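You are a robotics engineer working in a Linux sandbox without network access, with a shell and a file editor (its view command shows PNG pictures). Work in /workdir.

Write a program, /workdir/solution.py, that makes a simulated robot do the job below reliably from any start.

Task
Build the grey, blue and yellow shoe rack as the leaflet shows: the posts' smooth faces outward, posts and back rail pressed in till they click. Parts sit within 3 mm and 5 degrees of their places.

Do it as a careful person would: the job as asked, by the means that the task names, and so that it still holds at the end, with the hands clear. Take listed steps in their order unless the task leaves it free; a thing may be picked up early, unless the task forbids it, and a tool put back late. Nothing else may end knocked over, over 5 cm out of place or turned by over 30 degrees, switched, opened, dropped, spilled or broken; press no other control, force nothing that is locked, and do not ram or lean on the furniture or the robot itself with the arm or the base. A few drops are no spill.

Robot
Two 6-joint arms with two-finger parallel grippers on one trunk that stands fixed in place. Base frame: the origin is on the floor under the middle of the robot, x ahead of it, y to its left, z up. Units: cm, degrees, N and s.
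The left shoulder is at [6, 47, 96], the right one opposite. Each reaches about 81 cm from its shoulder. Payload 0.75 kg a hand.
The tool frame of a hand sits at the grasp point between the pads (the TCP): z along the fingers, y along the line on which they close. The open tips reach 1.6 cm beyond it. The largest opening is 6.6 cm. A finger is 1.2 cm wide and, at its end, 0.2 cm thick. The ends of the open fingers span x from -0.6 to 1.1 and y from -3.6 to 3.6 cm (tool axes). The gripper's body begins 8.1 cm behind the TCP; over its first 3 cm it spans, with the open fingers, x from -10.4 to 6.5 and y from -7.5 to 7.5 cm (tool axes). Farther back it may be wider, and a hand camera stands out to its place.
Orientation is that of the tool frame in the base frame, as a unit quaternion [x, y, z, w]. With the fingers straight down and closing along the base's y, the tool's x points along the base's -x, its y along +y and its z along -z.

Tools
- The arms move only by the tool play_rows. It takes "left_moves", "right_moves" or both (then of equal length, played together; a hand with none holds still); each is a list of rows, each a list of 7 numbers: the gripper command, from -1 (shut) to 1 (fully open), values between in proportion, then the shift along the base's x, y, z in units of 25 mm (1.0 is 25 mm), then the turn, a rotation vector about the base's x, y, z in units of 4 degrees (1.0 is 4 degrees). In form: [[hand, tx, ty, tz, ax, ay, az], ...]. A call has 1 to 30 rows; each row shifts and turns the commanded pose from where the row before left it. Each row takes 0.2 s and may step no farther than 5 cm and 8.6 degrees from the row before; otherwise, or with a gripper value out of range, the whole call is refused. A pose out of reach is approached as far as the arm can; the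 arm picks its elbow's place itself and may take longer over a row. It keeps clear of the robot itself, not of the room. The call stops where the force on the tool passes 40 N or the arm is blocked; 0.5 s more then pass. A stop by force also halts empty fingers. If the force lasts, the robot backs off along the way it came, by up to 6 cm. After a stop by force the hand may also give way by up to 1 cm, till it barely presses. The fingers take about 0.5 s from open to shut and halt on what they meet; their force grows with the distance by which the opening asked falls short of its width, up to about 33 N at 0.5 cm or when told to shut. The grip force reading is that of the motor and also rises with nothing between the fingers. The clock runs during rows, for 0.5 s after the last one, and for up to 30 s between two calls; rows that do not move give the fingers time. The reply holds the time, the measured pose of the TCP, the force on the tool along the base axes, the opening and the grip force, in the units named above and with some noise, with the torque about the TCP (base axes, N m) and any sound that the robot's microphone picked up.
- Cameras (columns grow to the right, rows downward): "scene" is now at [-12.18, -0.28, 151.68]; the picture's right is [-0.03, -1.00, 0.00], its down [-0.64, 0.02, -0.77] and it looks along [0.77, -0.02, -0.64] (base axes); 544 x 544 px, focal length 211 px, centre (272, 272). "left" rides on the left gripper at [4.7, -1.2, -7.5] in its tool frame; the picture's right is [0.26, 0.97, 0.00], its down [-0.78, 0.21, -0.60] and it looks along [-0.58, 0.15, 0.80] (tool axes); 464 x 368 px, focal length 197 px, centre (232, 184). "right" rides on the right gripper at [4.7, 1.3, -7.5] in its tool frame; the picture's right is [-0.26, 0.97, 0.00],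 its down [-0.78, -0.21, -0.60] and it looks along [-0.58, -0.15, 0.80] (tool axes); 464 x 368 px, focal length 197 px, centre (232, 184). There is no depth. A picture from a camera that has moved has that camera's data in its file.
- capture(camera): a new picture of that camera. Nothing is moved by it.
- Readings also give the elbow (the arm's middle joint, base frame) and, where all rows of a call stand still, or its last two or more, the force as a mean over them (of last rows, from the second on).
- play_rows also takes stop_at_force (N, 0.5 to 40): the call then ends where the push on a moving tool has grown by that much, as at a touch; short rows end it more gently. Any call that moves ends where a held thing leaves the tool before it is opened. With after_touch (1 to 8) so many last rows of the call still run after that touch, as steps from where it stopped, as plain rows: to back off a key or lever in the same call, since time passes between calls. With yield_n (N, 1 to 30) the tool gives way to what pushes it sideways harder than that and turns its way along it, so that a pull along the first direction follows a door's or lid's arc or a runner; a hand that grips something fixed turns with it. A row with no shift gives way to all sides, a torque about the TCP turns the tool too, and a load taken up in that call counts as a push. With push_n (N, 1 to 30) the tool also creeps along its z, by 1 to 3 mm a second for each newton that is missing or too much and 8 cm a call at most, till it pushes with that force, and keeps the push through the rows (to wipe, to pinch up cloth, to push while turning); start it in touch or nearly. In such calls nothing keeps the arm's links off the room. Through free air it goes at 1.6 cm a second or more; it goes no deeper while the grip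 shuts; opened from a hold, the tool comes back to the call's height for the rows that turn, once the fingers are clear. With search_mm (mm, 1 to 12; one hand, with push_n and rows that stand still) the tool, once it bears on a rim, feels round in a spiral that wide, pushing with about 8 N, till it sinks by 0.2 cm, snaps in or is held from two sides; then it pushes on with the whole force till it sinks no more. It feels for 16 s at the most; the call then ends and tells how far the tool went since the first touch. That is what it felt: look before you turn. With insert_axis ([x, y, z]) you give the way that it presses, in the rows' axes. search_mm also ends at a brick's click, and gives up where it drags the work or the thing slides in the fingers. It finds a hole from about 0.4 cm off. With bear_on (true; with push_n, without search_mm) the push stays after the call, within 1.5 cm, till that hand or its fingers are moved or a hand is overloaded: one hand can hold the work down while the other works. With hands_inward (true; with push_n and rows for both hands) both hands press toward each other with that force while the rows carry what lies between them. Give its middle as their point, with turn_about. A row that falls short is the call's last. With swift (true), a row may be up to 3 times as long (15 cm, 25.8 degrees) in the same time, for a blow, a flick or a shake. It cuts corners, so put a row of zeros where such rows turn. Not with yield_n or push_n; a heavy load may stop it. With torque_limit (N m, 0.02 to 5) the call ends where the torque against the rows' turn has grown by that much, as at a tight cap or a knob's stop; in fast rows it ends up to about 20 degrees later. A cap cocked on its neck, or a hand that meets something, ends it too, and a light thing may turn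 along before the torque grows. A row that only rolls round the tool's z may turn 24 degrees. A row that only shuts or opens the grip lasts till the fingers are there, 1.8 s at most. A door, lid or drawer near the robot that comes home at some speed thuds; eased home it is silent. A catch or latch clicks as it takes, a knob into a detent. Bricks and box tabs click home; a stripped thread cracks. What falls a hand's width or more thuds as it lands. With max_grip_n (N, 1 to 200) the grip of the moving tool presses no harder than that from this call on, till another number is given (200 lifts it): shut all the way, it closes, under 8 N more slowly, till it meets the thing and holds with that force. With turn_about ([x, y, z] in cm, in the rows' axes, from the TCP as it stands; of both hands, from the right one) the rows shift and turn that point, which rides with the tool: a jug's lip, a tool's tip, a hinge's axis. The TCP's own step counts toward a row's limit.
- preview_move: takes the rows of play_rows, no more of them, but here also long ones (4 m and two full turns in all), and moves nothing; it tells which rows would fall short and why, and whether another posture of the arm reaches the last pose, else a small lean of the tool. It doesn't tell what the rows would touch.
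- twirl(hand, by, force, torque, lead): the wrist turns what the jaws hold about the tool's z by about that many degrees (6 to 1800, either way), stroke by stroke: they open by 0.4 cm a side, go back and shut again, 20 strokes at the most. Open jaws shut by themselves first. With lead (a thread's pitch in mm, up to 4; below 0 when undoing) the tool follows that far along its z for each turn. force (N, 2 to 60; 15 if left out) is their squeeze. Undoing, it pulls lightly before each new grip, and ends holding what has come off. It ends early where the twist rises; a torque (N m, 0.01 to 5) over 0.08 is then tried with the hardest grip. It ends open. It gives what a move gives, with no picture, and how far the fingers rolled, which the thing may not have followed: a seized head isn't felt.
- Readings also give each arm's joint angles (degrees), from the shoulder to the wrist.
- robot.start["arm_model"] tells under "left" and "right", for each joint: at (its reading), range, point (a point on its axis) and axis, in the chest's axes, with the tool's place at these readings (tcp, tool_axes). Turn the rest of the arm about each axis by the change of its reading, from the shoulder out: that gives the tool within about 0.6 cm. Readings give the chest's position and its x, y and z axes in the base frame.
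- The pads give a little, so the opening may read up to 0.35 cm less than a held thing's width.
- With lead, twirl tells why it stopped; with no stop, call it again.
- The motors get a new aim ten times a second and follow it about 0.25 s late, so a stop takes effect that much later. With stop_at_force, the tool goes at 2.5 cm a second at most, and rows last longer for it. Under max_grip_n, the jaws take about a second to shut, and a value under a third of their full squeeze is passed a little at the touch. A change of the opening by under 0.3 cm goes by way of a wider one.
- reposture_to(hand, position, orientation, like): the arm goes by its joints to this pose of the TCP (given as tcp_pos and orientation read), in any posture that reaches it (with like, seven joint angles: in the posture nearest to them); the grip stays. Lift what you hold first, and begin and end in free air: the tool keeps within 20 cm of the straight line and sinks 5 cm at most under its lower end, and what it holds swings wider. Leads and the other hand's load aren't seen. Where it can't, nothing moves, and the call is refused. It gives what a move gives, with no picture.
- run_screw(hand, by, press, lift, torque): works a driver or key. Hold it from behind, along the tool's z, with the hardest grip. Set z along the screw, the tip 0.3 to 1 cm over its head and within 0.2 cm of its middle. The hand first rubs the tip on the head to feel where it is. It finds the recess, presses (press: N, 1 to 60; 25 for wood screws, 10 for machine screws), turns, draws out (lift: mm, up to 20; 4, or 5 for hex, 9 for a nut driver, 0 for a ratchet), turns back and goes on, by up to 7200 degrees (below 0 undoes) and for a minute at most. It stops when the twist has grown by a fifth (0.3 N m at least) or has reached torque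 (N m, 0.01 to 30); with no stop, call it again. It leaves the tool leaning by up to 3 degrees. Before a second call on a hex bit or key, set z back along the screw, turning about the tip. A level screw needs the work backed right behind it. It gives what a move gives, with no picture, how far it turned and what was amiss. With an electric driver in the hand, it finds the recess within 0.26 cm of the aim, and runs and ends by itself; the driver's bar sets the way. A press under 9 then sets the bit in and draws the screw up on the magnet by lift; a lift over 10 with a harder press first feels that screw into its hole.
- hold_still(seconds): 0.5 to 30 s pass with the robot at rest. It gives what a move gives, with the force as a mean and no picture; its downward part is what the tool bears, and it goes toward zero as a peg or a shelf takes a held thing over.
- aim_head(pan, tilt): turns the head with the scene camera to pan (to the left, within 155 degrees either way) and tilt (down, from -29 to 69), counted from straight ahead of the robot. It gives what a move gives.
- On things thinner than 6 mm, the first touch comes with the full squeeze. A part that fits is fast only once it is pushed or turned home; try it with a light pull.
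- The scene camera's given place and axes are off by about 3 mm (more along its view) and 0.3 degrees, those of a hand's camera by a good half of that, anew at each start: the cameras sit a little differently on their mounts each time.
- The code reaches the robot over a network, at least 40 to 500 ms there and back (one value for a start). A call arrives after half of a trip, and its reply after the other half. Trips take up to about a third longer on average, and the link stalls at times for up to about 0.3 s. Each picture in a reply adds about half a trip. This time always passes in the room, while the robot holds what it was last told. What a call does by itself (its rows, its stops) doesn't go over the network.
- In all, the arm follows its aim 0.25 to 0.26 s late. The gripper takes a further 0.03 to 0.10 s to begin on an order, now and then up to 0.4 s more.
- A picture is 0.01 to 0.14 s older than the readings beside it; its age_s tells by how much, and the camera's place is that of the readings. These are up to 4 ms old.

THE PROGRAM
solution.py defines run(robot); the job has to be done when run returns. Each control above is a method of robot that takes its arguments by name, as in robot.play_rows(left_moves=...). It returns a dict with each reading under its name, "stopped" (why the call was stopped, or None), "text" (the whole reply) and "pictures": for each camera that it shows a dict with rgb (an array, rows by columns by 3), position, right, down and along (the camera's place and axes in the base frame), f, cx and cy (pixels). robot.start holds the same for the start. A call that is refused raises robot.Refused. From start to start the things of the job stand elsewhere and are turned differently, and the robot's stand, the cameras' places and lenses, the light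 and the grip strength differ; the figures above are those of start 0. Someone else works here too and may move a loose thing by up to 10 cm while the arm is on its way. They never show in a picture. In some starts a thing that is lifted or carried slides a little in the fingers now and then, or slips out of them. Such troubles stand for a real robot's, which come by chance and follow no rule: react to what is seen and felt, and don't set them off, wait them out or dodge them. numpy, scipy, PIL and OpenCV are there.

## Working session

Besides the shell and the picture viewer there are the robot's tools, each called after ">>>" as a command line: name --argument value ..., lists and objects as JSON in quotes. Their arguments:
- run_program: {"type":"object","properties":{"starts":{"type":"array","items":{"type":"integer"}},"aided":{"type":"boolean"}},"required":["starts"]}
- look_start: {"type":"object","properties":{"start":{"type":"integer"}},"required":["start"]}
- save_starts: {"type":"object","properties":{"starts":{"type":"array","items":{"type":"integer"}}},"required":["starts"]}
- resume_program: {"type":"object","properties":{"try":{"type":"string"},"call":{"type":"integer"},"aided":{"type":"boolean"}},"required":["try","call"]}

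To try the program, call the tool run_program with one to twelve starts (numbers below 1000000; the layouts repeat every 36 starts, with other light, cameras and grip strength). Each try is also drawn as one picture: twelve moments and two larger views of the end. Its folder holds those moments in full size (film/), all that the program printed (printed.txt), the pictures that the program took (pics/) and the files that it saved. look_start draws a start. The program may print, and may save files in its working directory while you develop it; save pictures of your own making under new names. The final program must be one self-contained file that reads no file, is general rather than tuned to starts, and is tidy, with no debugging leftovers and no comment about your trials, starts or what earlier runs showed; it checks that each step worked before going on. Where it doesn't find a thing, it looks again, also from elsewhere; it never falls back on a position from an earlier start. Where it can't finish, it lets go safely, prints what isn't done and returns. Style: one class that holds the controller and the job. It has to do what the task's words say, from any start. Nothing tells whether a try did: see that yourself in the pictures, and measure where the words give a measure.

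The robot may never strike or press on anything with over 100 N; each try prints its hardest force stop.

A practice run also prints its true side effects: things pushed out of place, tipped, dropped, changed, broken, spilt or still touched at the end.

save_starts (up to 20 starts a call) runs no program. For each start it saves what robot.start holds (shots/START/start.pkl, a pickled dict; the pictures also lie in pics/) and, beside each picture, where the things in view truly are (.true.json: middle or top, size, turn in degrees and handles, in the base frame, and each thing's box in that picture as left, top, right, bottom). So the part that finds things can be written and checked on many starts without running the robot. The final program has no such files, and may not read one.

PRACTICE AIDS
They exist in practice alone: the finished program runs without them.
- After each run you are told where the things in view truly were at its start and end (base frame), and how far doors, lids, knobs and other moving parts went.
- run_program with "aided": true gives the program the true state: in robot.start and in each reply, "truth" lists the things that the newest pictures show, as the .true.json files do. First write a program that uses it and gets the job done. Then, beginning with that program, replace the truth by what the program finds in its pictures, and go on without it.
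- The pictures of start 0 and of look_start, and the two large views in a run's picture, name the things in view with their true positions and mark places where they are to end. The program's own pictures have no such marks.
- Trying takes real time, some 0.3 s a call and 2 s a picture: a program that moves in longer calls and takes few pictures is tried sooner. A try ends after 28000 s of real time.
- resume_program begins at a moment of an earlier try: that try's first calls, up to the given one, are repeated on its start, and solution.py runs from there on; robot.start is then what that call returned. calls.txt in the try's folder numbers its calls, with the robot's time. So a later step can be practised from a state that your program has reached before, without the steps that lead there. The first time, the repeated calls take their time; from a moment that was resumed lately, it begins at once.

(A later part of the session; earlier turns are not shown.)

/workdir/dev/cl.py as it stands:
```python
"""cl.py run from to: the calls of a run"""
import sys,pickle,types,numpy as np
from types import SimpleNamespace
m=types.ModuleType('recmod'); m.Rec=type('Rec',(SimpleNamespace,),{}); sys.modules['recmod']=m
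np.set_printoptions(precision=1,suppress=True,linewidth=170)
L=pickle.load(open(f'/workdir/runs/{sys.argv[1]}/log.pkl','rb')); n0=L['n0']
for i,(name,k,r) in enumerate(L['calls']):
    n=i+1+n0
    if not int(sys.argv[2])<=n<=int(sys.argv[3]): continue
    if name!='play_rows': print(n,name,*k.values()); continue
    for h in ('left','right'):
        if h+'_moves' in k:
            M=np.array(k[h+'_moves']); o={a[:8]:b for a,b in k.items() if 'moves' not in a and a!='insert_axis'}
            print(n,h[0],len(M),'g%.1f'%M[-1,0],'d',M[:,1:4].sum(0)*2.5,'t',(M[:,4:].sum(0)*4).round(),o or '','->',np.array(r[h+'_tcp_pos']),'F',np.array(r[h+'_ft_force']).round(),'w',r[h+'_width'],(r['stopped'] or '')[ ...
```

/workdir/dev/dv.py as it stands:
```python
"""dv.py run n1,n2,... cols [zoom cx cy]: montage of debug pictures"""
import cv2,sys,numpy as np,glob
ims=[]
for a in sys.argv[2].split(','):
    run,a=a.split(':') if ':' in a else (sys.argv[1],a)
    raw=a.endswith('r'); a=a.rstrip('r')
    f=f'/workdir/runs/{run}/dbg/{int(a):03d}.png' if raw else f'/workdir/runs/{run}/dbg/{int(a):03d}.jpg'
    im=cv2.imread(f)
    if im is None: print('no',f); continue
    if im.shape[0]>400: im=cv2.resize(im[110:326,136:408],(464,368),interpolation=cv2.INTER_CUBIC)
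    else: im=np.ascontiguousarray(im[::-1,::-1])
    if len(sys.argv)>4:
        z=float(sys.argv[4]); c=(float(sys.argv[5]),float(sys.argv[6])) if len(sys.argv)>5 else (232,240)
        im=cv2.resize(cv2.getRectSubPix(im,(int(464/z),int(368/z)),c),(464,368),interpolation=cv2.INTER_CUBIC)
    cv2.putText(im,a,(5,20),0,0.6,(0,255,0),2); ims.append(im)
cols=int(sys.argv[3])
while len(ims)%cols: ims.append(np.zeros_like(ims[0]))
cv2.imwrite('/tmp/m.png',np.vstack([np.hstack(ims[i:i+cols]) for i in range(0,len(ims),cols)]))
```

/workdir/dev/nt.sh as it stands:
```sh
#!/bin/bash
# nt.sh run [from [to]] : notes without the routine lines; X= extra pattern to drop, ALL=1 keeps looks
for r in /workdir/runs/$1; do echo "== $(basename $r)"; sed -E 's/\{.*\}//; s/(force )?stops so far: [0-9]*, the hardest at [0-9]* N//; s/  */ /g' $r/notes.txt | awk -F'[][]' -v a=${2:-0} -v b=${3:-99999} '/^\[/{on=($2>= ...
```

>>> run_program --starts '[1032,1035,1037,1042,1043,1047,1051,1052,1053,1054,1059,1060]' --aided true

```text
start 1032: the program ran to its end; ended at 1218 s after 517 calls; force stops 0; side effects: none; picture: runs/046_start1032/film.png
truly, at the start (base frame, cm): grey rack shelf middle [42.2, -1.1, 75.7], turned -170.0 degrees; grey corner post middle [35.2, -26.2, 83.1], turned -89.0 degrees; grey corner post middle [35.4, -35.2, 83.1], turned -89.0 degrees; grey side post middle [35.5, 15.7, 83.1], turned -89.0 degrees; grey side post middle [35.4, 24.7, 83.1], turned -89.0 degrees; blue rack shelf middle [41.7, 34.9, 88.0], turned 1.0 degrees; blue corner post middle [46.2, -26.0, 83.1], turned -89.0 degrees; blue corner post middle [46.4, -35.0, 83.1], turned -89.0 degrees; blue side post middle [46.5, 15.9, 83.1], turned -89.0 degrees; blue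 side post middle [46.4, 24.9, 83.1], turned -89.0 degrees; yellow rack shelf middle [43.2, -46.1, 88.0], turned 1.0 degrees; yellow back rail middle [57.1, -31.8, 77.9], turned -89.0 degrees; rack parts board middle [46.4, -5.5, 76.9], turned -89.0 degrees
truly, at the end (base frame, cm): grey rack shelf middle [45.5, -2.5, 75.7], turned 97.0 degrees; grey corner post middle [35.9, -14.0, 83.1], turned -173.0 degrees; grey corner post middle [33.6, 6.5, 83.1], turned 97.0 degrees; grey side post middle [49.4, 10.2, 83.1], turned 96.0 degrees; grey side post middle [52.2, -13.9, 83.1], turned -84.0 degrees; blue rack shelf middle [45.4, -2.6, 90.5], turned 97.0 degrees; blue corner post middle [35.9, -14.0, 97.9], turned -173.0 degrees; blue corner post middle [33.5, 6.4, 97.9], turned 96.0 degrees; blue side post middle [52.2, -14.0, 97.9], turned -83.0 degrees; blue side post middle [49.4, 10.1, 97.9], turned 97.0 degrees; yellow rack shelf middle [45.5, -2.6, 105.3], turned 97.0 degrees; yellow back rail middle [34.4, -3.9, 107.7], turned 97.0 degrees; green football shirt middle [39.6, 49.7, 77.0], its own corners (two of the hem, then the upper outer ends) [[36.1, 50.8, 74.1], [37.1, 56.6, 74.2], [35.2, 52.9, 76.3], [43.1, 49.7, 74.1]], the middle of its top edge [43.0, 56.0, 74.2], 21% lying open
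The rack is built.
cpu 37 s, 517 calls, time 1218

start 1035: the program ran to its end; ended at 1550 s after 571 calls; force stops 0; side effects: none; picture: runs/046_start1035/film.png
truly, at the start (base frame, cm): grey rack shelf middle [47.3, -6.1, 75.7], turned -87.0 degrees; grey corner post middle [36.4, -27.2, 83.1], turned -87.0 degrees; grey corner post middle [36.9, -36.2, 83.1], turned -87.0 degrees; grey side post middle [35.2, 14.6, 83.1], turned -87.0 degrees; grey side post middle [34.6, 23.6, 83.1], turned -87.0 degrees; blue rack shelf middle [40.6, 34.1, 88.0], turned 3.0 degrees; blue corner post middle [47.4, -26.6, 83.1], turned -87.0 degrees; blue corner post middle [46.3, -42.2, 82.9], turned -135.0 degrees; blue side post middle [46.1, 15.2, 83.1], turned -87.0 degrees; blue side post middle [45.6, 24.2, 83.1], turned -87.0 degrees; yellow rack shelf middle [45.1, -46.8, 88.0], turned 3.0 degrees; yellow back rail middle [58.4, -32.0, 77.9], turned -87.0 degrees; rack parts board middle [46.8, -6.2, 76.9], turned -87.0 degrees; green football shirt middle [39.6, 49.7, 77.0], its own corners (two of the hem, then the upper outer ends) [[36.1, 50.8, 74.1], [37.1, 56.6, 74.2], [35.2, 52.9, 76.3], [43.1, 49.7, 74.1]], the middle of its top edge [42.9, 56.1, 74.2], 21% lying open
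truly, at the end (base frame, cm): grey rack shelf middle [47.0, -2.6, 75.7], turned 105.0 degrees; grey corner post middle [39.2, -15.3, 83.1], turned -166.0 degrees; grey corner post middle [34.0, 4.7, 83.1], turned 105.0 degrees; grey side post middle [49.2, 10.5, 83.1], turned 105.0 degrees; blue rack shelf middle [47.1, -2.6, 90.5], turned 105.0 degrees; blue corner post middle [39.2, -15.2, 97.9], turned -163.0 degrees; blue corner post middle [34.1, 4.7, 97.9], turned 105.0 degrees; blue side post middle [55.4, -13.0, 97.9], turned -75.0 degrees; blue side post middle [49.3, 10.5, 97.9], turned 104.0 degrees; yellow rack shelf middle [47.1, -2.6, 105.3], turned 105.0 degrees; yellow back rail middle [36.3, -5.4, 107.7], turned 105.0 degrees; green football shirt middle [39.6, 49.7, 77.0], its own corners (two of the hem, then the upper outer ends) [[36.1, 50.8, 74.1], [37.1, 56.6, 74.2], [35.2, 52.9, 76.3], [43.1, 49.7, 74.1]], the middle of its top edge [42.9, 56.1, 74.2], 21% lying open
The rack is built.
cpu 38 s, 571 calls, time 1550

start 1037: the program ran to its end; ended at 1614 s after 686 calls; force stops 1, the hardest at 40 N; side effects: none; picture: runs/046_start1037/film.png
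truly, at the start (base frame, cm): grey rack shelf middle [49.5, 2.2, 75.7], turned 101.0 degrees; grey corner post middle [35.5, -21.2, 83.1], turned -92.0 degrees; grey corner post middle [33.2, -35.9, 76.9], turned -90.0 degrees; grey side post middle [38.2, 20.5, 83.1], turned -92.0 degrees; grey side post middle [38.6, 29.5, 83.1], turned -92.0 degrees; blue rack shelf middle [45.5, 39.4, 88.0], turned -2.0 degrees; blue corner post middle [46.5, -21.7, 83.1], turned -92.0 degrees; blue corner post middle [37.3, -36.7, 77.9], turned 86.0 degrees; blue side post middle [49.2, 20.1, 83.1], turned -92.0 degrees; blue side post middle [49.6, 29.1, 83.1], turned -92.0 degrees; yellow rack shelf middle [42.2, -41.6, 88.0], turned -2.0 degrees; yellow back rail middle [56.9, -28.2, 77.9], turned -92.0 degrees; rack parts board middle [47.8, -1.3, 76.9], turned -92.0 degrees
truly, at the end (base frame, cm): grey rack shelf middle [45.8, 5.6, 75.7], turned 89.0 degrees; grey corner post middle [34.9, -4.5, 83.1], turned 180.0 degrees; grey corner post middle [35.2, 16.1, 83.1], turned 90.0 degrees; grey side post middle [51.4, 17.6, 83.1], turned 89.0 degrees; blue rack shelf middle [45.9, 5.6, 90.5], turned 89.0 degrees; blue corner post middle [35.3, 16.1, 97.9], turned 91.0 degrees; blue corner post middle [34.9, -4.6, 97.9], turned 178.0 degrees; blue side post middle [51.1, -6.6, 97.9], turned -90.0 degrees; blue side post middle [51.4, 17.6, 97.9], turned 89.0 degrees; yellow rack shelf middle [45.9, 5.6, 105.3], turned 89.0 degrees; yellow back rail middle [34.8, 5.8, 107.7], turned 89.0 degrees; green football shirt middle [39.8, 55.2, 77.0], its own corners (two of the hem, then the upper outer ends) [[36.1, 56.0, 74.1], [36.9, 62.0, 74.2], [35.2, 58.2, 76.2],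 [43.2, 55.2, 74.1]], the middle of its top edge [42.9, 61.7, 74.3], 21% lying open
The rack is built.
cpu 73 s, 686 calls, time 1614

start 1042: the program ran to its end; ended at 1479 s after 675 calls; force stops 0; side effects: none; picture: runs/046_start1042/film.png
truly, at the start (base frame, cm): grey rack shelf middle [44.1, 5.2, 75.7], turned -92.0 degrees; grey corner post middle [31.2, -14.8, 83.1], turned -92.0 degrees; grey corner post middle [30.9, -23.8, 83.1], turned -92.0 degrees; grey side post middle [34.0, 27.0, 83.1], turned -92.0 degrees; grey side post middle [34.4, 36.0, 83.1], turned -92.0 degrees; blue rack shelf middle [41.3, 45.8, 88.0], turned -2.0 degrees; blue corner post middle [42.2, -15.2, 83.1], turned -92.0 degrees; blue corner post middle [33.4, -30.2, 76.8], turned 88.0 degrees; blue side post middle [45.0, 26.5, 83.1], turned -92.0 degrees; blue side post middle [45.4, 35.5, 83.1], turned -92.0 degrees; yellow rack shelf middle [38.0, -35.1, 88.0], turned -2.0 degrees; yellow back rail middle [52.7, -21.7, 77.9], turned -92.0 degrees; rack parts board middle [43.6, 5.2, 76.9], turned -92.0 degrees; green football shirt middle [34.6, 59.7, 77.0], its own corners (two of the hem, then the upper outer ends) [[31.1, 60.8, 74.1], [32.1, 66.6, 74.2], [30.2, 62.9, 76.3], [38.1, 59.7, 74.1]], the middle of its top edge [38.0, 66.0, 74.2], 21% lying open; shoe rack leaflet middle [77.4, 31.2, 87.3], turned -86.0 degrees; green football shirt middle [54.4, 64.3, 77.0], its own corners (two of the hem, then the upper outer ends) [[57.9, 63.2, 74.1], [56.9, 57.4, 74.2], [58.8, 61.1, 76.3], [50.9, 64.3, 74.1]], the middle of its top edge [51.0, 58.0, 74.2], 21% lying open
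truly, at the end (base frame, cm): grey rack shelf middle [41.7, 4.3, 75.7], turned 86.0 degrees; grey corner post middle [30.2, -5.2, 83.1], turned 176.0 degrees; grey corner post middle [31.7, 15.4, 83.1], turned 86.0 degrees; grey side post middle [46.2, -8.2, 83.1], turned -95.0 degrees; grey side post middle [48.0, 16.0, 83.1], turned 86.0 degrees; blue rack shelf middle [41.7, 4.3, 90.5], turned 86.0 degrees; blue corner post middle [30.1, -5.1, 97.9], turned 176.0 degrees; blue corner post middle [31.7, 15.4, 97.9], turned 87.0 degrees; blue side post middle [48.0, 16.0, 97.9], turned 86.0 degrees; blue side post middle [46.1, -8.2, 97.9], turned -94.0 degrees; yellow rack shelf middle [41.7, 4.4, 105.3], turned 86.0 degrees; yellow back rail middle [30.6, 5.2, 107.7], turned 86.0 degrees; green football shirt middle [34.6, 59.7, 77.0], its own corners (two of the hem, then the upper outer ends) [[31.1, 60.8, 74.1], [32.1, 66.6, 74.2], [30.2, 62.9, 76.3], [38.1, 59.7, 74.1]], the middle of its top edge [38.0, 66.0, 74.2], 21% lying open
The rack is built.
cpu 48 s, 675 calls, time 1479

start 1043: the program ran to its end; ended at 1513 s after 648 calls; force stops 0; side effects: none; picture: runs/046_start1043/film.png
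truly, at the start (base frame, cm): grey rack shelf middle [52.1, 0.3, 75.7], turned 110.0 degrees; grey corner post middle [43.9, -22.4, 83.1], turned -90.0 degrees; grey corner post middle [43.9, -31.4, 83.1], turned -90.0 degrees; grey side post middle [45.0, 19.4, 83.1], turned -90.0 degrees; grey side post middle [45.0, 28.4, 83.1], turned -90.0 degrees; blue rack shelf middle [51.5, 38.5, 88.0], turned 0.0 degrees; blue corner post middle [54.9, -22.4, 83.1], turned -90.0 degrees; blue corner post middle [54.9, -31.4, 83.1], turned -90.0 degrees; blue side post middle [56.0, 19.4, 83.1], turned -90.0 degrees; blue side post middle [56.0, 28.4, 83.1], turned -90.0 degrees; yellow rack shelf middle [51.5, -42.5, 88.0], turned 0.0 degrees; yellow back rail middle [76.6, -30.3, 75.8], turned -89.0 degrees; rack parts board middle [55.5, -2.0, 76.9], turned -90.0 degrees; green football shirt middle [49.6, 54.7, 77.0], its own corners (two of the hem, then the upper outer ends) [[46.1, 55.8, 74.1], [47.1, 61.6, 74.2], [45.2, 57.9, 76.3], [53.1, 54.7, 74.1]], the middle of its top edge [53.0, 61.0, 74.2], 21% lying open
truly, at the end (base frame, cm): grey rack shelf middle [51.9, -0.8, 75.7], turned 93.0 degrees; grey corner post middle [41.8, -11.7, 83.1], turned -176.0 degrees; grey corner post middle [40.6, 8.8, 83.1], turned 93.0 degrees; grey side post middle [56.6, 11.6, 83.1], turned 93.0 degrees; grey side post middle [58.0, -12.6, 83.1], turned -87.0 degrees; blue rack shelf middle [52.0, -0.9, 90.5], turned 93.0 degrees; blue corner post middle [41.8, -11.8, 97.9], turned -177.0 degrees; blue corner post middle [40.6, 8.7, 97.9], turned 91.0 degrees; blue side post middle [58.1, -12.7, 97.9], turned -87.0 degrees; blue side post middle [56.7, 11.6, 97.9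], turned 93.0 degrees; yellow rack shelf middle [52.0, -0.8, 105.3], turned 93.0 degrees; yellow back rail middle [40.8, -1.4, 107.7], turned 93.0 degrees
The rack is built.
cpu 46 s, 648 calls, time 1513

start 1047: the program ran to its end; ended at 1103 s after 443 calls; force stops 0; side effects: none; picture: runs/046_start1047/film.png
truly, at the start (base frame, cm): grey rack shelf middle [45.0, -10.0, 75.7], turned 84.0 degrees; grey corner post middle [34.0, -32.2, 83.1], turned -89.0 degrees; grey corner post middle [34.3, -41.2, 83.1], turned -89.0 degrees; grey side post middle [34.1, 9.6, 83.1], turned -89.0 degrees; grey side post middle [33.9, 18.6, 83.1], turned -89.0 degrees; blue rack shelf middle [40.2, 28.9, 88.0], turned 1.0 degrees; blue corner post middle [45.0, -32.0, 83.1], turned -89.0 degrees; blue corner post middle [45.3, -41.0, 83.1], turned -89.0 degrees; blue side post middle [45.1, 9.8, 83.1], turned -89.0 degrees; blue side post middle [44.9, 18.8, 83.1], turned -89.0 degrees; yellow rack shelf middle [42.1, -52.1, 88.0], turned 1.0 degrees; yellow back rail middle [55.9, -37.8, 77.9], turned -89.0 degrees; rack parts board middle [45.1, -11.5, 76.9], turned -89.0 degrees; green football shirt middle [39.6, 44.7, 77.0], its own corners (two of the hem, then the upper outer ends) [[36.1, 45.8, 74.1], [37.1, 51.6, 74.2], [35.2, 47.9, 76.3], [43.1, 44.7, 74.1]], the middle of its top edge [43.0, 51.0, 74.2], 21% lying open
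truly, at the end (base frame, cm): grey rack shelf middle [44.5, -10.9, 75.7], turned 88.0 degrees; grey corner post middle [33.3, -20.8, 83.1], turned 178.0 degrees; grey corner post middle [34.1, -0.2, 83.1], turned 89.0 degrees; grey side post middle [50.3, 1.1, 83.1], turned 88.0 degrees; blue rack shelf middle [44.7, -16.3, 88.0], turned 84.0 degrees; blue corner post middle [33.7, -19.2, 100.1], turned 174.0 degrees; blue corner post middle [35.4, -2.6, 88.0], turned 85.0 degrees; blue side post middle [51.6, -2.9, 86.8], turned 84.0 degrees; blue side post middle [49.7, -22.4, 100.9], turned -98.0 degrees; yellow rack shelf middle [50.4, -0.2, 92.5], turned 83.0 degrees; yellow back rail middle [55.9, -37.8, 77.9], turned -89.0 degrees; green football shirt middle [39.6, 44.7, 77.0], its own corners (two of the hem, then the upper outer ends) [[36.1, 45.8, 74.1], [37.1, 51.6, 74.2], [35.2, 47.9, 76.3], [43.1, 44.7, 74.1]], the middle of its top edge [43.0, 51.0, 74.2], 21% lying open
Not finished, since the blue shelf is not to be seen. Not in place: yellow shelf, yellow rail.
cpu 40 s, 443 calls, time 1103

start 1051: the program ran to its end; ended at 1489 s after 686 calls; force stops 0; side effects: none; picture: runs/046_start1051/film.png
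truly, at the start (base frame, cm): grey rack shelf middle [46.0, -7.0, 75.7], turned -90.0 degrees; grey corner post middle [62.6, -25.4, 78.0], turned -136.0 degrees; grey corner post middle [33.9, -36.4, 83.1], turned -90.0 degrees; grey side post middle [35.0, 14.4, 83.1], turned -90.0 degrees; grey side post middle [35.0, 23.4, 83.1], turned -90.0 degrees; blue rack shelf middle [41.5, 33.5, 88.0], turned 0.0 degrees; blue corner post middle [44.9, -27.4, 83.1], turned -90.0 degrees; blue corner post middle [44.9, -36.4, 83.1], turned -90.0 degrees; blue side post middle [46.0, 14.4, 83.1], turned -90.0 degrees; blue side post middle [46.0, 23.4, 83.1], turned -90.0 degrees; yellow rack shelf middle [41.5, -47.5, 88.0], turned 0.0 degrees; yellow back rail middle [70.5, -24.7, 77.0], turned 114.0 degrees; rack parts board middle [45.5, -7.0, 76.9], turned -90.0 degrees
truly, at the end (base frame, cm): grey rack shelf middle [45.8, -7.3, 75.7], turned 93.0 degrees; grey corner post middle [34.4, 2.3, 83.1], turned 92.0 degrees; grey corner post middle [35.5, -18.2, 83.1], turned -174.0 degrees; grey side post middle [50.5, 5.0, 83.1], turned 94.0 degrees; grey side post middle [51.8, -19.2, 83.1], turned -88.0 degrees; blue rack shelf middle [45.8, -7.4, 90.5], turned 93.0 degrees; blue corner post middle [35.6, -18.2, 97.9], turned -177.0 degrees; blue corner post middle [34.4, 2.3, 97.9], turned 93.0 degrees; blue side post middle [50.5, 5.0, 97.9], turned 93.0 degrees; blue side post middle [51.8, -19.2, 97.9], turned -88.0 degrees; yellow rack shelf middle [45.8, -7.4, 105.3], turned 93.0 degrees; yellow back rail middle [34.6, -7.9, 107.7], turned 93.0 degrees; green football shirt middle [39.6, 49.7, 77.0], its own corners (two of the hem, then the upper outer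 ends) [[36.1, 50.8, 74.1], [37.1, 56.6, 74.2], [35.2, 52.9, 76.3], [43.1, 49.7, 74.1]], the middle of its top edge [42.9, 56.1, 74.2], 21% lying open
The rack is built.
cpu 53 s, 686 calls, time 1489

start 1052: the program ran to its end; ended at 1900 s after 738 calls; force stops 0; side effects: none; picture: runs/046_start1052/film.png
truly, at the start (base frame, cm): grey rack shelf middle [46.6, 2.6, 75.7], turned -87.0 degrees; grey corner post middle [39.5, -10.3, 78.5], turned -4.0 degrees; grey corner post middle [36.2, -36.3, 76.9], turned -89.0 degrees; grey side post middle [35.8, 20.8, 83.1], turned -91.0 degrees; grey side post middle [36.0, 29.8, 83.1], turned -91.0 degrees; blue rack shelf middle [42.7, 39.8, 88.0], turned -1.0 degrees; blue corner post middle [46.2, -9.1, 78.5], turned 5.0 degrees; blue corner post middle [44.5, -30.2, 83.1], turned -91.0 degrees; blue side post middle [46.8, 20.5, 83.1], turned -91.0 degrees; blue side post middle [47.0, 29.5, 83.1], turned -91.0 degrees; yellow rack shelf middle [40.8, -41.2, 88.0], turned -1.0 degrees; yellow back rail middle [52.6, -25.7, 77.9], turned 82.0 degrees; rack parts board middle [45.8, -0.8, 76.9], turned -91.0 degrees; green football shirt middle [39.6, 54.7, 77.0], its own corners (two of the hem, then the upper outer ends) [[36.1, 55.8, 74.1], [37.1, 61.6, 74.2], [35.2, 57.9, 76.3], [43.1, 54.7, 74.1]], the middle of its top edge [43.0, 61.0, 74.2], 21% lying open; green football shirt middle [59.4, 59.3, 77.0], its own corners (two of the hem, then the upper outer ends) [[62.9, 58.2, 74.1], [61.9, 52.4, 74.2], [63.8, 56.1, 76.3], [55.9, 59.3, 74.1]], the middle of its top edge [56.0, 53.0, 74.2], 21% lying open; shoe rack leaflet middle [81.0, 25.3, 87.3], turned -101.0 degrees
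truly, at the end (base frame, cm): grey rack shelf middle [45.7, -0.2, 75.7], turned 92.0 degrees; grey corner post middle [34.6, 9.8, 83.1], turned 92.0 degrees; grey corner post middle [35.3, -10.8, 83.1], turned -179.0 degrees; grey side post middle [50.7, 12.1, 83.1], turned 91.0 degrees; grey side post middle [51.5, -12.1, 83.1], turned -89.0 degrees; blue rack shelf middle [45.7, -0.1, 90.5], turned 92.0 degrees; blue corner post middle [35.3, -10.8, 97.9], turned 179.0 degrees; blue corner post middle [34.6, 9.8, 97.9], turned 90.0 degrees; blue side post middle [51.4, -12.1, 97.9], turned -88.0 degrees; blue side post middle [50.7, 12.2, 97.9], turned 92.0 degrees; yellow rack shelf middle [45.7, -0.1, 105.3], turned 92.0 degrees; yellow back rail middle [34.6, -0.4, 107.7], turned 92.0 degrees; green football shirt middle [39.6, 54.7, 77.0], its own corners (two of the hem, then the upper outer ends) [[36.1, 55.8, 74.1], [37.1, 61.6, 74.2], [35.2, 57.9, 76.3], [43.1, 54.7, 74.1]], the middle of its top edge [43.0, 61.0, 74.2], 21% lying open
The rack is built.
cpu 83 s, 738 calls, time 1900

start 1053: the program ran to its end; ended at 1509 s after 665 calls; force stops 1, the hardest at 40 N; side effects: none; picture: runs/046_start1053/film.png
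truly, at the start (base frame, cm): grey rack shelf middle [40.8, -6.2, 75.7], turned 178.0 degrees; grey corner post middle [35.6, -25.6, 83.1], turned -91.0 degrees; grey corner post middle [35.4, -34.6, 83.1], turned -91.0 degrees; grey side post middle [37.7, 16.1, 83.1], turned -91.0 degrees; grey side post middle [38.0, 25.1, 83.1], turned -91.0 degrees; blue rack shelf middle [44.7, 35.1, 88.0], turned -1.0 degrees; blue corner post middle [48.0, -27.7, 76.4], turned 43.0 degrees; blue corner post middle [35.7, -40.7, 76.8], turned 94.0 degrees; blue side post middle [48.7, 15.8, 83.1], turned -91.0 degrees; blue side post middle [49.0, 24.8, 83.1], turned -91.0 degrees; yellow rack shelf middle [42.6, -45.9, 88.0], turned -1.0 degrees; yellow back rail middle [67.9, -27.3, 76.2], turned -80.0 degrees; rack parts board middle [47.7, -5.5, 76.9], turned -91.0 degrees; green football shirt middle [39.6, 49.7, 77.0], its own corners (two of the hem, then the upper outer ends) [[36.1, 50.8, 74.1], [37.1, 56.6, 74.2], [35.2, 52.9, 76.3], [43.1, 49.7, 74.1]], the middle of its top edge [43.0, 56.0, 74.2], 21% lying open
truly, at the end (base frame, cm): grey rack shelf middle [45.6, -3.0, 75.7], turned 92.0 degrees; grey corner post middle [35.2, -13.6, 83.1], turned -178.0 degrees; grey corner post middle [34.5, 6.9, 83.1], turned 91.0 degrees; grey side post middle [50.7, 9.3, 83.1], turned 92.0 degrees; grey side post middle [51.4, -15.0, 83.1], turned -89.0 degrees; blue rack shelf middle [45.6, -3.1, 90.5], turned 92.0 degrees; blue corner post middle [35.2, -13.7, 97.9], turned -179.0 degrees; blue corner post middle [34.5, 6.9, 97.9], turned 92.0 degrees; blue side post middle [50.7, 9.2, 97.9], turned 92.0 degrees; blue side post middle [51.4, -15.0, 97.9],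 turned -88.0 degrees; yellow rack shelf middle [45.7, -3.1, 105.3], turned 92.0 degrees; yellow back rail middle [34.6, -3.4, 107.7], turned 92.0 degrees; green football shirt middle [39.6, 49.7, 77.0], its own corners (two of the hem, then the upper outer ends) [[36.1, 50.8, 74.1], [37.1, 56.6, 74.2], [35.2, 52.9, 76.3], [43.1, 49.7, 74.1]], the middle of its top edge [43.0, 56.0, 74.2], 21% lying open
The rack is built.
cpu 55 s, 665 calls, time 1509

start 1054: the program ran to its end; ended at 535 s after 206 calls; force stops 0; side effects: none; picture: runs/046_start1054/film.png
truly, at the start (base frame, cm): grey rack shelf middle [51.6, -2.8, 75.7], turned 91.0 degrees; grey corner post middle [46.9, -18.3, 78.1], turned 18.0 degrees; grey corner post middle [45.8, -37.4, 78.5], turned -33.0 degrees; grey side post middle [40.0, 14.4, 83.1], turned -90.0 degrees; grey side post middle [40.0, 23.4, 83.1], turned -90.0 degrees; blue rack shelf middle [46.5, 33.5, 88.0], turned 0.0 degrees; blue corner post middle [34.3, -22.9, 76.8], turned -50.0 degrees; blue corner post middle [50.0, -36.5, 83.1], turned -90.0 degrees; blue side post middle [51.0, 14.4, 83.1], turned -90.0 degrees; blue side post middle [51.0, 23.4, 83.1], turned -90.0 degrees; yellow rack shelf middle [46.5, -47.5, 88.0], turned 0.0 degrees; yellow back rail middle [74.3, -25.1, 77.0], turned 82.0 degrees; rack parts board middle [50.5, -7.0, 76.9], turned -90.0 degrees
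truly, at the end (base frame, cm): grey rack shelf middle [48.5, -3.6, 75.7], turned 91.0 degrees; grey corner post middle [85.8, -62.4, 75.9], turned 85.0 degrees; grey corner post middle [37.8, -14.1, 83.1], turned -178.0 degrees; grey side post middle [40.1, 14.4, 83.1], turned -90.0 degrees; grey side post middle [40.1, 23.4, 83.1], turned -90.0 degrees; blue rack shelf middle [46.5, 33.5, 88.0], turned 0.0 degrees; blue corner post middle [66.0, -70.5, 75.9], turned 19.0 degrees; blue corner post middle [50.2, -36.4, 83.1], turned -90.0 degrees; blue side post middle [51.1, 14.4, 83.1], turned -90.0 degrees; blue side post middle [51.1, 23.4, 83.1], turned -90.0 degrees; yellow rack shelf middle [46.7, -47.5, 88.0], turned 0.0 degrees; yellow back rail middle [74.3, -25.1, 77.0], turned 82.0 degrees
Not finished, since the grey corner post 1 lies where no hand can move it. Not in place: grey corner post 1, blue corner post 1, blue corner post 2, grey side post 1, grey side post 2, blue side post 1, blue side post 2, blue shelf, yellow shelf, yellow rail.
cpu 90 s, 206 calls, time 498

start 1059: the program ran to its end; ended at 1331 s after 590 calls; force stops 0; side effects: none; picture: runs/046_start1059/film.png
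truly, at the start (base frame, cm): grey rack shelf middle [53.1, -2.8, 75.7], turned -94.0 degrees; grey corner post middle [46.7, -19.4, 76.8], turned -95.0 degrees; grey corner post middle [38.6, -35.5, 83.1], turned -91.0 degrees; grey side post middle [40.2, 15.3, 83.1], turned -91.0 degrees; grey side post middle [40.3, 24.3, 83.1], turned -91.0 degrees; blue rack shelf middle [47.0, 34.4, 88.0], turned -1.0 degrees; blue corner post middle [49.7, -26.6, 83.1], turned -91.0 degrees; blue corner post middle [49.6, -35.6, 83.1], turned -91.0 degrees; blue side post middle [51.2, 15.2, 83.1], turned -91.0 degrees; blue side post middle [51.3, 24.2, 83.1], turned -91.0 degrees; yellow rack shelf middle [46.1, -46.6, 88.0], turned -1.0 degrees; yellow back rail middle [52.6, -56.6, 77.0], turned 5.0 degrees; rack parts board middle [50.5, -6.2, 76.9], turned -91.0 degrees; green football shirt middle [44.6, 49.7, 77.0], its own corners (two of the hem, then the upper outer ends) [[41.1, 50.8, 74.1], [42.1, 56.6, 74.2], [40.2, 52.9, 76.3], [48.1, 49.7, 74.1]], the middle of its top edge [47.9, 56.1, 74.2], 21% lying open
truly, at the end (base frame, cm): grey rack shelf middle [49.8, -3.0, 75.7], turned 92.0 degrees; grey corner post middle [38.7, 6.9, 83.1], turned 91.0 degrees; grey corner post middle [39.4, -13.6, 83.1], turned -179.0 degrees; grey side post middle [54.8, 9.3, 83.1], turned 92.0 degrees; blue rack shelf middle [49.8, -3.0, 90.5], turned 92.0 degrees; blue corner post middle [39.5, -13.7, 97.9], turned -179.0 degrees; blue corner post middle [38.6, 6.8, 97.9], turned 89.0 degrees; blue side post middle [55.7, -14.9, 97.9], turned -88.0 degrees; blue side post middle [54.8, 9.3, 97.9], turned 92.0 degrees; yellow rack shelf middle [49.8, -3.1, 105.3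], turned 92.0 degrees; yellow back rail middle [38.7, -3.5, 107.7], turned 92.0 degrees; green football shirt middle [44.6, 49.7, 77.0], its own corners (two of the hem, then the upper outer ends) [[41.1, 50.8, 74.1], [42.1, 56.6, 74.2], [40.2, 52.9, 76.3], [48.1, 49.7, 74.1]], the middle of its top edge [47.9, 56.1, 74.2], 21% lying open
The rack is built.
cpu 45 s, 590 calls, time 1331

start 1060: the program ran to its end; ended at 1654 s after 730 calls; force stops 0; side effects: none; picture: runs/046_start1060/film.png
truly, at the start (base frame, cm): grey rack shelf middle [52.8, -1.4, 75.7], turned -90.0 degrees; grey corner post middle [40.8, -21.9, 83.1], turned -90.0 degrees; grey corner post middle [40.8, -30.9, 83.1], turned -90.0 degrees; grey side post middle [41.7, 19.9, 83.1], turned -90.0 degrees; grey side post middle [41.6, 28.9, 83.1], turned -90.0 degrees; blue rack shelf middle [48.1, 39.0, 88.0], turned 0.0 degrees; blue corner post middle [32.6, -3.9, 75.9], turned 5.0 degrees; blue corner post middle [51.8, -30.9, 83.1], turned -90.0 degrees; blue side post middle [52.7, 19.9, 83.1], turned -90.0 degrees; blue side post middle [52.6, 28.9, 83.1], turned -90.0 degrees; yellow rack shelf middle [48.4, -42.0, 88.0], turned 0.0 degrees; yellow back rail middle [62.5, -27.9, 77.9], turned -90.0 degrees; rack parts board middle [52.3, -1.4, 76.9], turned -90.0 degrees; green football shirt middle [44.6, 54.7, 77.0], its own corners (two of the hem, then the upper outer ends) [[41.1, 55.8, 74.1], [42.1, 61.6, 74.2], [40.2, 57.9, 76.3], [48.1, 54.7, 74.1]], the middle of its top edge [48.0, 61.0, 74.2], 21% lying open
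truly, at the end (base frame, cm): grey rack shelf middle [51.1, 0.3, 75.7], turned 102.0 degrees; grey corner post middle [42.6, -11.9, 83.1], turned -167.0 degrees; grey corner post middle [38.5, 8.2, 83.1], turned 101.0 degrees; grey side post middle [54.0, 13.3, 83.1], turned 102.0 degrees; grey side post middle [58.9, -10.5, 83.1], turned -79.0 degrees; blue rack shelf middle [51.1, 0.3, 90.5], turned 102.0 degrees; blue corner post middle [42.6, -12.0, 97.9], turned -166.0 degrees; blue corner post middle [38.5, 8.1, 97.9], turned 101.0 degrees; blue side post middle [54.0, 13.2, 97.9], turned 102.0 degrees; blue side post middle [58.9, -10.5, 97.9], turned -78.0 degrees; yellow rack shelf middle [51.2, 0.3, 105.3], turned 101.0 degrees; yellow back rail middle [40.2, -2.0, 107.7], turned 101.0 degrees
The rack is built.
cpu 56 s, 730 calls, time 1654
```

```bash
cd /workdir && grep -E "TROUBLE|VERDICT|SHORT" runs/046_*/notes.txt | sed -E 's/runs.046_start//; s/.notes.txt//; s/\{.*//' | cut -c1-150 | uniq -f1 | head -70
```

```text
1032:[264] SHORT right 42 
1032:[324] TROUBLE the left hand has missed the blue side post 2
1032:[517] VERDICT 11 [0.28 0.   1.  ] OK
1035:[382] TROUBLE the left hand has missed the blue side post 2
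1035:[571] VERDICT 11 [0.26 0.   2.  ] OK
1037:[38] TROUBLE the grey shelf has been moved
1037:[102] TROUBLE the right hand has missed the blue corner post 2
1037:[104] TROUBLE the right arm was stopped: stopped in row 3 (right hand): the force on the tool passed its limit at 40 N (the readings are from aft
1037:[165] TROUBLE the grey corner post 2 has been moved
1037:[686] VERDICT 11 [0.17 0.   2.  ] OK
1042:[180] TROUBLE the grey shelf has been moved
1042:[533] TROUBLE the blue side post 2 does not go in
1042:[675] VERDICT 11 [0.25 0.   1.  ] OK
1043:[126] TROUBLE the grey corner post 2 does not reach its place in this grip
1043:[179] TROUBLE the grey side post 2 does not reach its place in this grip
1043:[235] TROUBLE the left hand has missed the grey side post 1
1043:[648] VERDICT 11 [0.24 0.   2.  ] OK
1047:[397] TROUBLE the grey shelf has been moved
1047:[403] TROUBLE the blue shelf is not to be seen
1047:[424] TROUBLE the grey shelf has been moved
1047:[427] TROUBLE the blue shelf is not to be seen
1047:[443] VERDICT 9 [ 9. 36.  9.] BAD 
1051:[159] TROUBLE the right hand has missed the grey corner post 1
1051:[166] TROUBLE the grey corner post 1 has been moved
1051:[328] TROUBLE the grey side post 1 does not go in
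1051:[686] VERDICT 11 [0.21 0.   3.  ] OK
1052:[99] TROUBLE the right hand has missed the yellow rail
1052:[112] TROUBLE the yellow rail has been moved
1052:[541] TROUBLE the left hand has missed the blue side post 2
1052:[579] TROUBLE the left hand has missed the blue side post 1
1052:[738] VERDICT 11 [0.24 0.   3.  ] OK
1053:[47] TROUBLE the right hand has missed the blue corner post 1
1053:[607] TROUBLE the yellow rail has shifted in the fingers
1053:[608] TROUBLE the right arm was stopped: stopped in row 14 (right hand): the arm was blocked; the commanded pose is now the measured one
1053:[610] TROUBLE the right arm was stopped: stopped in row 7 (right hand): the force on the tool passed its limit at 40 N (the readings are from aft
1053:[665] VERDICT 11 [0.17 0.   1.  ] OK
1054:[140] TROUBLE the grey corner post 1 has slipped out of the fingers
1054:[195] TROUBLE the grey corner post 1 lies where no hand can move it
1054:[206] VERDICT 1 [0.09 0.   1.  ] BAD 
1059:[114] SHORT left right 34 
1059:[590] VERDICT 11 [0.15 0.   3.  ] OK
1060:[39] TROUBLE the blue corner post 1 has slipped out of the fingers
1060:[623] TROUBLE the right hand has missed the yellow rail
1060:[647] TROUBLE the left hand has missed the yellow rail
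1060:[679] TROUBLE the yellow rail has shifted in the fingers
1060:[730] VERDICT 11 [0.16 0.   2.  ] OK
```

```bash
cd /workdir && ALL=1 W=190 dev/nt.sh 046_start1047 380 425 | cut -c1-190
```

```text
== 046_start1047
[382] look right blue shelf n115 s0.93 (152 0.87) (63 0.82) (84 0.71) d[0.2, -0.1, 0.1, 0.1, -0.0, -0.4] yellow shelf n284 s0.92 d[0.0, -0.0, 0.0, 0.3, 0.5, -0.2]
[388] look right yellow shelf n274 s0.90 d[0.0, -0.0, -0.0, 0.9, 0.3, -0.2]
[388] spiral [ 0.91 -2. 0. ] [1.49 0.94 1.48 0.9 ] [-0.12 0.03]
[395] look right blue shelf n10 s0.10 (61 0.50) d[-0.1, -0.0, -0.1, -0.1, 0.1, 0.0] yellow shelf n289 s0.88 d[-0.0, 0.2, -0.3, -0.0, 1.1, 1.2]
[395] TRUTH blue corner post 1 known None off [ 0.1 -0.5 1.4] tilt 3
[395] TRUTH blue side post 2 known None off [ 0.1 -0.2 1.3] tilt 3
[396] look right blue shelf n11 s0.10 (70 0.49) d[-0.4, 0.3, -0.0, -0.0, 0.0, 1.9] yellow shelf n286 s0.93 d[-0.0, 0.0, -0.0, -0.0, 0.1, -0.0]
[397] look right blue shelf n10 s0.00 (70 0.54) d[-0.2, 0.1, -0.0, -0.0, 0.0, 0.9] yellow shelf n286 s0.92 d[-0.0, 0.0, -0.0, -0.0, 0.0, -0.0]
[397] TROUBLE the grey shelf has been moved
[397] MARK recover
[402] board 0.96 0.96 [-0.13 -0.19 0.02] [-0.03 -0. 0.16]
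[403] base 0.42
[403] TROUBLE the blue shelf is not to be seen
[403] MARK recover
[404] board 0.96 0.96 [-0.12 -0.2 0.02] [-0.02 -0.01 0.17]
[405] base 0.53
[405] MARK lay yellow shelf
[409] bearings blue side post 1 blue corner post 1 blue shelf
[409] look right yellow shelf n213 s0.92 d[0.0, 0.0, -0.0, -0.0, 0.8, -0.2]
[409] TRUTH grey shelf known None off [-2.3 -2.5 0. ] tilt 0
[409] TRUTH grey corner post 1 known None off [-4.5 -0.5 0. ] tilt 0
[409] TRUTH grey side post 2 known None off [ 0.2 -3.4 0.1] tilt 0
[409] TRUTH blue shelf known None off [-3.9 -8.2 7.5] tilt 20
[409] TRUTH blue corner post 1 known None off [-8. 0.5 10. ] tilt 20
[409] TRUTH blue corner post 2 known None off [ 2. -1.3 3.1] tilt 20
[409] TRUTH blue side post 1 known None off [ 2.2 -9.5 3.2] tilt 20
[409] TRUTH blue side post 2 known None off [-9.6 -7.3 11.4] tilt 20
[409] take right yellow shelf [-10.9 1.5 -0.8] [ 1. -0. 0.] 1.7 at [ 39. -21. 117.] [ 0.3 0.9 -0.1]
[415] play right 2 heard: thud
[417] width 1.66
[422] look left blue shelf n59 s0.06 (129 0.21) (66 0.00) d[-0.7, -2.9, 0.1, -0.1, -0.0, 2.4] yellow shelf n329 s0.80 d[-0.1, 0.0, -0.1, -0.4, 1.2, 1.2]
[422] TRUTH blue shelf known None off [-2.1 -7.4 -2.6] tilt 34
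[422] TRUTH blue corner post 1 known None off [-4.3 1.4 2.1] tilt 34
[422] TRUTH blue corner post 2 known None off [ 0.9 -1.9 -9.5] tilt 34
[422] TRUTH blue side post 1 known None off [ 1.4 -6.8 -10.8] tilt 34
[422] TRUTH blue side post 2 known None off [-4.7 -2.9 2.8] tilt 34
[423] look left blue shelf n52 s0.07 (117 0.19) (70 0.03) d[-0.6, -3.0, 0.0, -0.0, 0.0, 2.9] yellow shelf n324 s0.79 d[0.0, 0.0, -0.0, -0.0, -0.0, 0.1]
[424] look left blue shelf n54 s0.07 (120 0.22) (71 0.06) d[-0.6, -3.0, 0.0, -0.0, 0.0, 3.0] yellow shelf n324 s0.82 d[0.0, 0.0, -0.0, -0.0, -0.0, 0.0]
[424] TROUBLE the grey shelf has been moved
[424] MARK recover
```

```bash
cd /workdir && ALL=1 W=200 dev/nt.sh 046_start1047 345 397 | cut -c1-200; python3 dev/cl.py 046_start1047 366 403; python3 dev/dv.py 046_start1047 368,372,378,382,388,395 3
```

```text
== 046_start1047
[345] width 1.71
[347] look right yellow shelf n157 s0.94 d[-0.3, 0.2, 0.1, 1.3, 1.5, 0.1]
[352] look left yellow shelf n168 s0.95 d[-0.1, 0.0, 0.1, 0.1, 0.0, 0.1]
[352] take left yellow shelf [ 1.5 11.4 -0.8] [-0. -1. 0.] 1.7 at [ 38. 0. 112.] [-0. -1. 0.1]
[360] width 1.63
[367] look right blue shelf n10 s0.80 (74 0.89) d[0.1, 0.1, 0.1, 0.1, -0.1, -0.2] yellow shelf n263 s0.83 d[-0.3, -0.1, 0.2, 0.2, -0.5, 0.5]
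[371] look right blue shelf n8 s0.62 (77 0.76) (15 1.00) d[0.0, 0.1, 0.0, 0.0, -0.0, -0.2] yellow shelf n157 s0.99 d[-0.0, 0.1, -0.1, -0.3, -0.1, 0.5]
[376] look right yellow shelf n192 s0.92 d[-0.1, 0.1, 0.1, -0.1, -0.8, 0.5]
[376] spiral [0. 0. 0.] [-0.05 0.37 0.66 1.11] [-0.01 -0.06]
[382] look right blue shelf n115 s0.93 (152 0.87) (63 0.82) (84 0.71) d[0.2, -0.1, 0.1, 0.1, -0.0, -0.4] yellow shelf n284 s0.92 d[0.0, -0.0, 0.0, 0.3, 0.5, -0.2]
[388] look right yellow shelf n274 s0.90 d[0.0, -0.0, -0.0, 0.9, 0.3, -0.2]
[388] spiral [ 0.91 -2. 0. ] [1.49 0.94 1.48 0.9 ] [-0.12 0.03]
[395] look right blue shelf n10 s0.10 (61 0.50) d[-0.1, -0.0, -0.1, -0.1, 0.1, 0.0] yellow shelf n289 s0.88 d[-0.0, 0.2, -0.3, -0.0, 1.1, 1.2]
[395] TRUTH blue corner post 1 known None off [ 0.1 -0.5 1.4] tilt 3
[395] TRUTH blue side post 2 known None off [ 0.1 -0.2 1.3] tilt 3
[396] look right blue shelf n11 s0.10 (70 0.49) d[-0.4, 0.3, -0.0, -0.0, 0.0, 1.9] yellow shelf n286 s0.93 d[-0.0, 0.0, -0.0, -0.0, 0.1, -0.0]
[397] look right blue shelf n10 s0.00 (70 0.54) d[-0.2, 0.1, -0.0, -0.0, 0.0, 0.9] yellow shelf n286 s0.92 d[-0.0, 0.0, -0.0, -0.0, 0.0, -0.0]
[397] TROUBLE the grey shelf has been moved
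[397] MARK recover
366 r 24 g1.0 d [23.8 19.1  1.8] t [  52.   78. -120.]  -> [ 49.5 -20.5 117.2] F [-9. -0. -4.] w 6.6  
367 capture right
368 l 4 g-1.0 d [ 1.1  0.6 -1.4] t [-3. -3.  0.]  -> [ 35.   -5.5 106.6] F [ 0. -5.  0.] w 1.63  
369 l 3 g-1.0 d [-0.6 -0.3  0.6] t [-1. -0.  0.]  -> [ 34.8  -5.3 107. ] F [-2. 11. -1.] w 1.63  
370 r 28 g1.0 d [-27.2   4.1   0.8] t [ -57. -110.  109.]  -> [ 22.  -16.2 118.3] F [0. 7. 4.] w 6.6  
371 capture right
372 l 3 g-1.0 d [0.6 0.5 0. ] t [ 0.  0. -1.]  -> [ 34.9  -5.5 106. ] F [  2. -16.  -2.] w 1.63  
373 l 3 g-1.0 d [0.1 0.1 0.7] t [-0.  0.  1.]  -> [ 35.   -5.3 106.2] F [-0.  1. -6.] w 1.63  
374 l 5 g-1.0 d [-0.2 -0.3 -2.1] t [ 1.  0. -0.]  -> [ 35.   -5.2 106.1] F [-1.  4.  1.] w 1.63  
375 l 29 g-1.0 d [-0.5 -0.5 -0.1] t [-0. -0. -1.] {'push_n': 2} -> [ 34.8  -5.5 104.7] F [-0.  7.  5.] w 1.63  
376 capture right
377 l 5 g-1.0 d [-0.  -0.   4.3] t [-2. -0. -0.]  -> [ 34.8  -5.7 105.5] F [-0.  0. -7.] w 1.63  
378 l 4 g-1.0 d [0.  0.1 1.9] t [-1. -2. -0.]  -> [ 34.8  -5.8 107.8] F [ 1. -7. -4.] w 1.63  
379 l 4 g-1.0 d [-0.2  0.2 -0.4] t [4. 3. 1.]  -> [ 34.7  -5.5 107.6] F [ 0.  1. -6.] w 1.63  
380 l 3 g-1.0 d [-0.1 -0.5 -1.3] t [ 1.  1. -1.]  -> [ 34.6  -5.8 107.5] F [-1.  6. -2.] w 1.63  
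381 r 25 g1.0 d [ 27.5 -16.8 -10.7] t [ 57.  91. -19.]  -> [ 49.7 -33.1 107.5] F [-8.  2.  0.] w 6.6  
382 capture right
383 l 3 g-1.0 d [ 0.8  0.6 -0.9] t [ 0. -1.  1.]  -> [ 34.9  -5.5 107.2] F [ 0. -2.  1.] w 1.63  
384 l 3 g-1.0 d [-0.4 -0.5 -0.4] t [ 0.  0. -1.]  -> [ 34.8  -5.8 106.7] F [ 2. -3.  0.] w 1.63  
385 l 5 g-1.0 d [-0.   0.2 -0.4] t [-0.  0.  1.]  -> [ 34.8  -5.7 106.3] F [ 2. -6.  1.] w 1.63  
386 l 29 g-1.0 d [-0.3 -0.2  0.3] t [-0.  0. -0.] {'push_n': 2} -> [ 34.8  -5.7 105.6] F [-1.  8.  4.] w 1.63  
387 l 29 g-1.0 d [ 0.1  0.  -0.6] t [-1.  0.  0.] {'push_n': 2} -> [ 34.8  -5.7 105.6] F [1. 1. 6.] w 1.63  
388 capture right
389 l 4 g-1.0 d [-0.  -0.   3.3] t [-2. -0. -0.]  -> [ 34.8  -5.9 106.2] F [-0.  5. -6.] w 1.63  
390 l 3 g-1.0 d [-0.   0.2  0.8] t [-0. -2. -0.]  -> [ 34.8  -5.9 106.5] F [  4. -16.  -5.] w 1.63  
391 l 3 g-1.0 d [-0.1  0.2  0.8] t [ 0. -1. -0.]  -> [ 34.8  -5.8 107.2] F [  2. -13.  -7.] w 1.63  
392 l 3 g-1.0 d [ 0.1 -0.1 -1.8] t [-1. -0.  1.]  -> [ 34.7  -5.5 107.1] F [-0.  6. -1.] w 1.63  
393 l 3 g-1.0 d [ 0.1 -0.4 -0.2] t [-0.  1. -0.]  -> [ 34.7  -5.7 106.9] F [-2. 14. -4.] w 1.63  
394 r 23 g1.0 d [-14.5  22.6   8.8] t [-66. -83.  28.]  -> [ 35.7 -10.5 115.7] F [5. 9. 6.] w 6.6  
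395 capture right
396 capture right
397 capture right
398 l 6 g-1.0 d [-0.   0.2  4.2] t [-1. -0. -0.]  -> [ 34.8  -6.2 108.9] F [ 1. -1. -9.] w 1.63  
399 l 3 g-1.0 d [-0.1  0.6  0.6] t [-1. -1.  0.]  -> [ 34.7  -5.8 110.2] F [  2. -14.  -5.] w 1.64  
400 r 5 g1.0 d [-2.   0.1  3.3] t [-1.  0.  0.]  -> [ 33.4 -10.8 119.5] F [-4. -8. -8.] w 6.6  
401 r 13 g1.0 d [ -7.7 -29.4  -3.4] t [-6. 29. 10.]  -> [ 25.8 -39.9 116.7] F [4. 3. 3.] w 6.6  
402 capture scene
403 capture scene
no /workdir/runs/046_start1047/dbg/368.jpg
no /workdir/runs/046_start1047/dbg/372.jpg
no /workdir/runs/046_start1047/dbg/378.jpg[ WARN:0@0.010] global loadsave.cpp:275 findDecoder imread_('/workdir/runs/046_start1047/dbg/368.jpg'): can't open/read file: check file path/integrity
[ WARN:0@0.010] global loadsave.cpp:275 findDecoder imread_('/workdir/runs/046_start1047/dbg/372.jpg'): can't open/read file: check file path/integrity
[ WARN:0@0.010] global loadsave.cpp:275 findDecoder imread_('/workdir/runs/046_start1047/dbg/378.jpg'): can't open/read file: check file path/integrity
```

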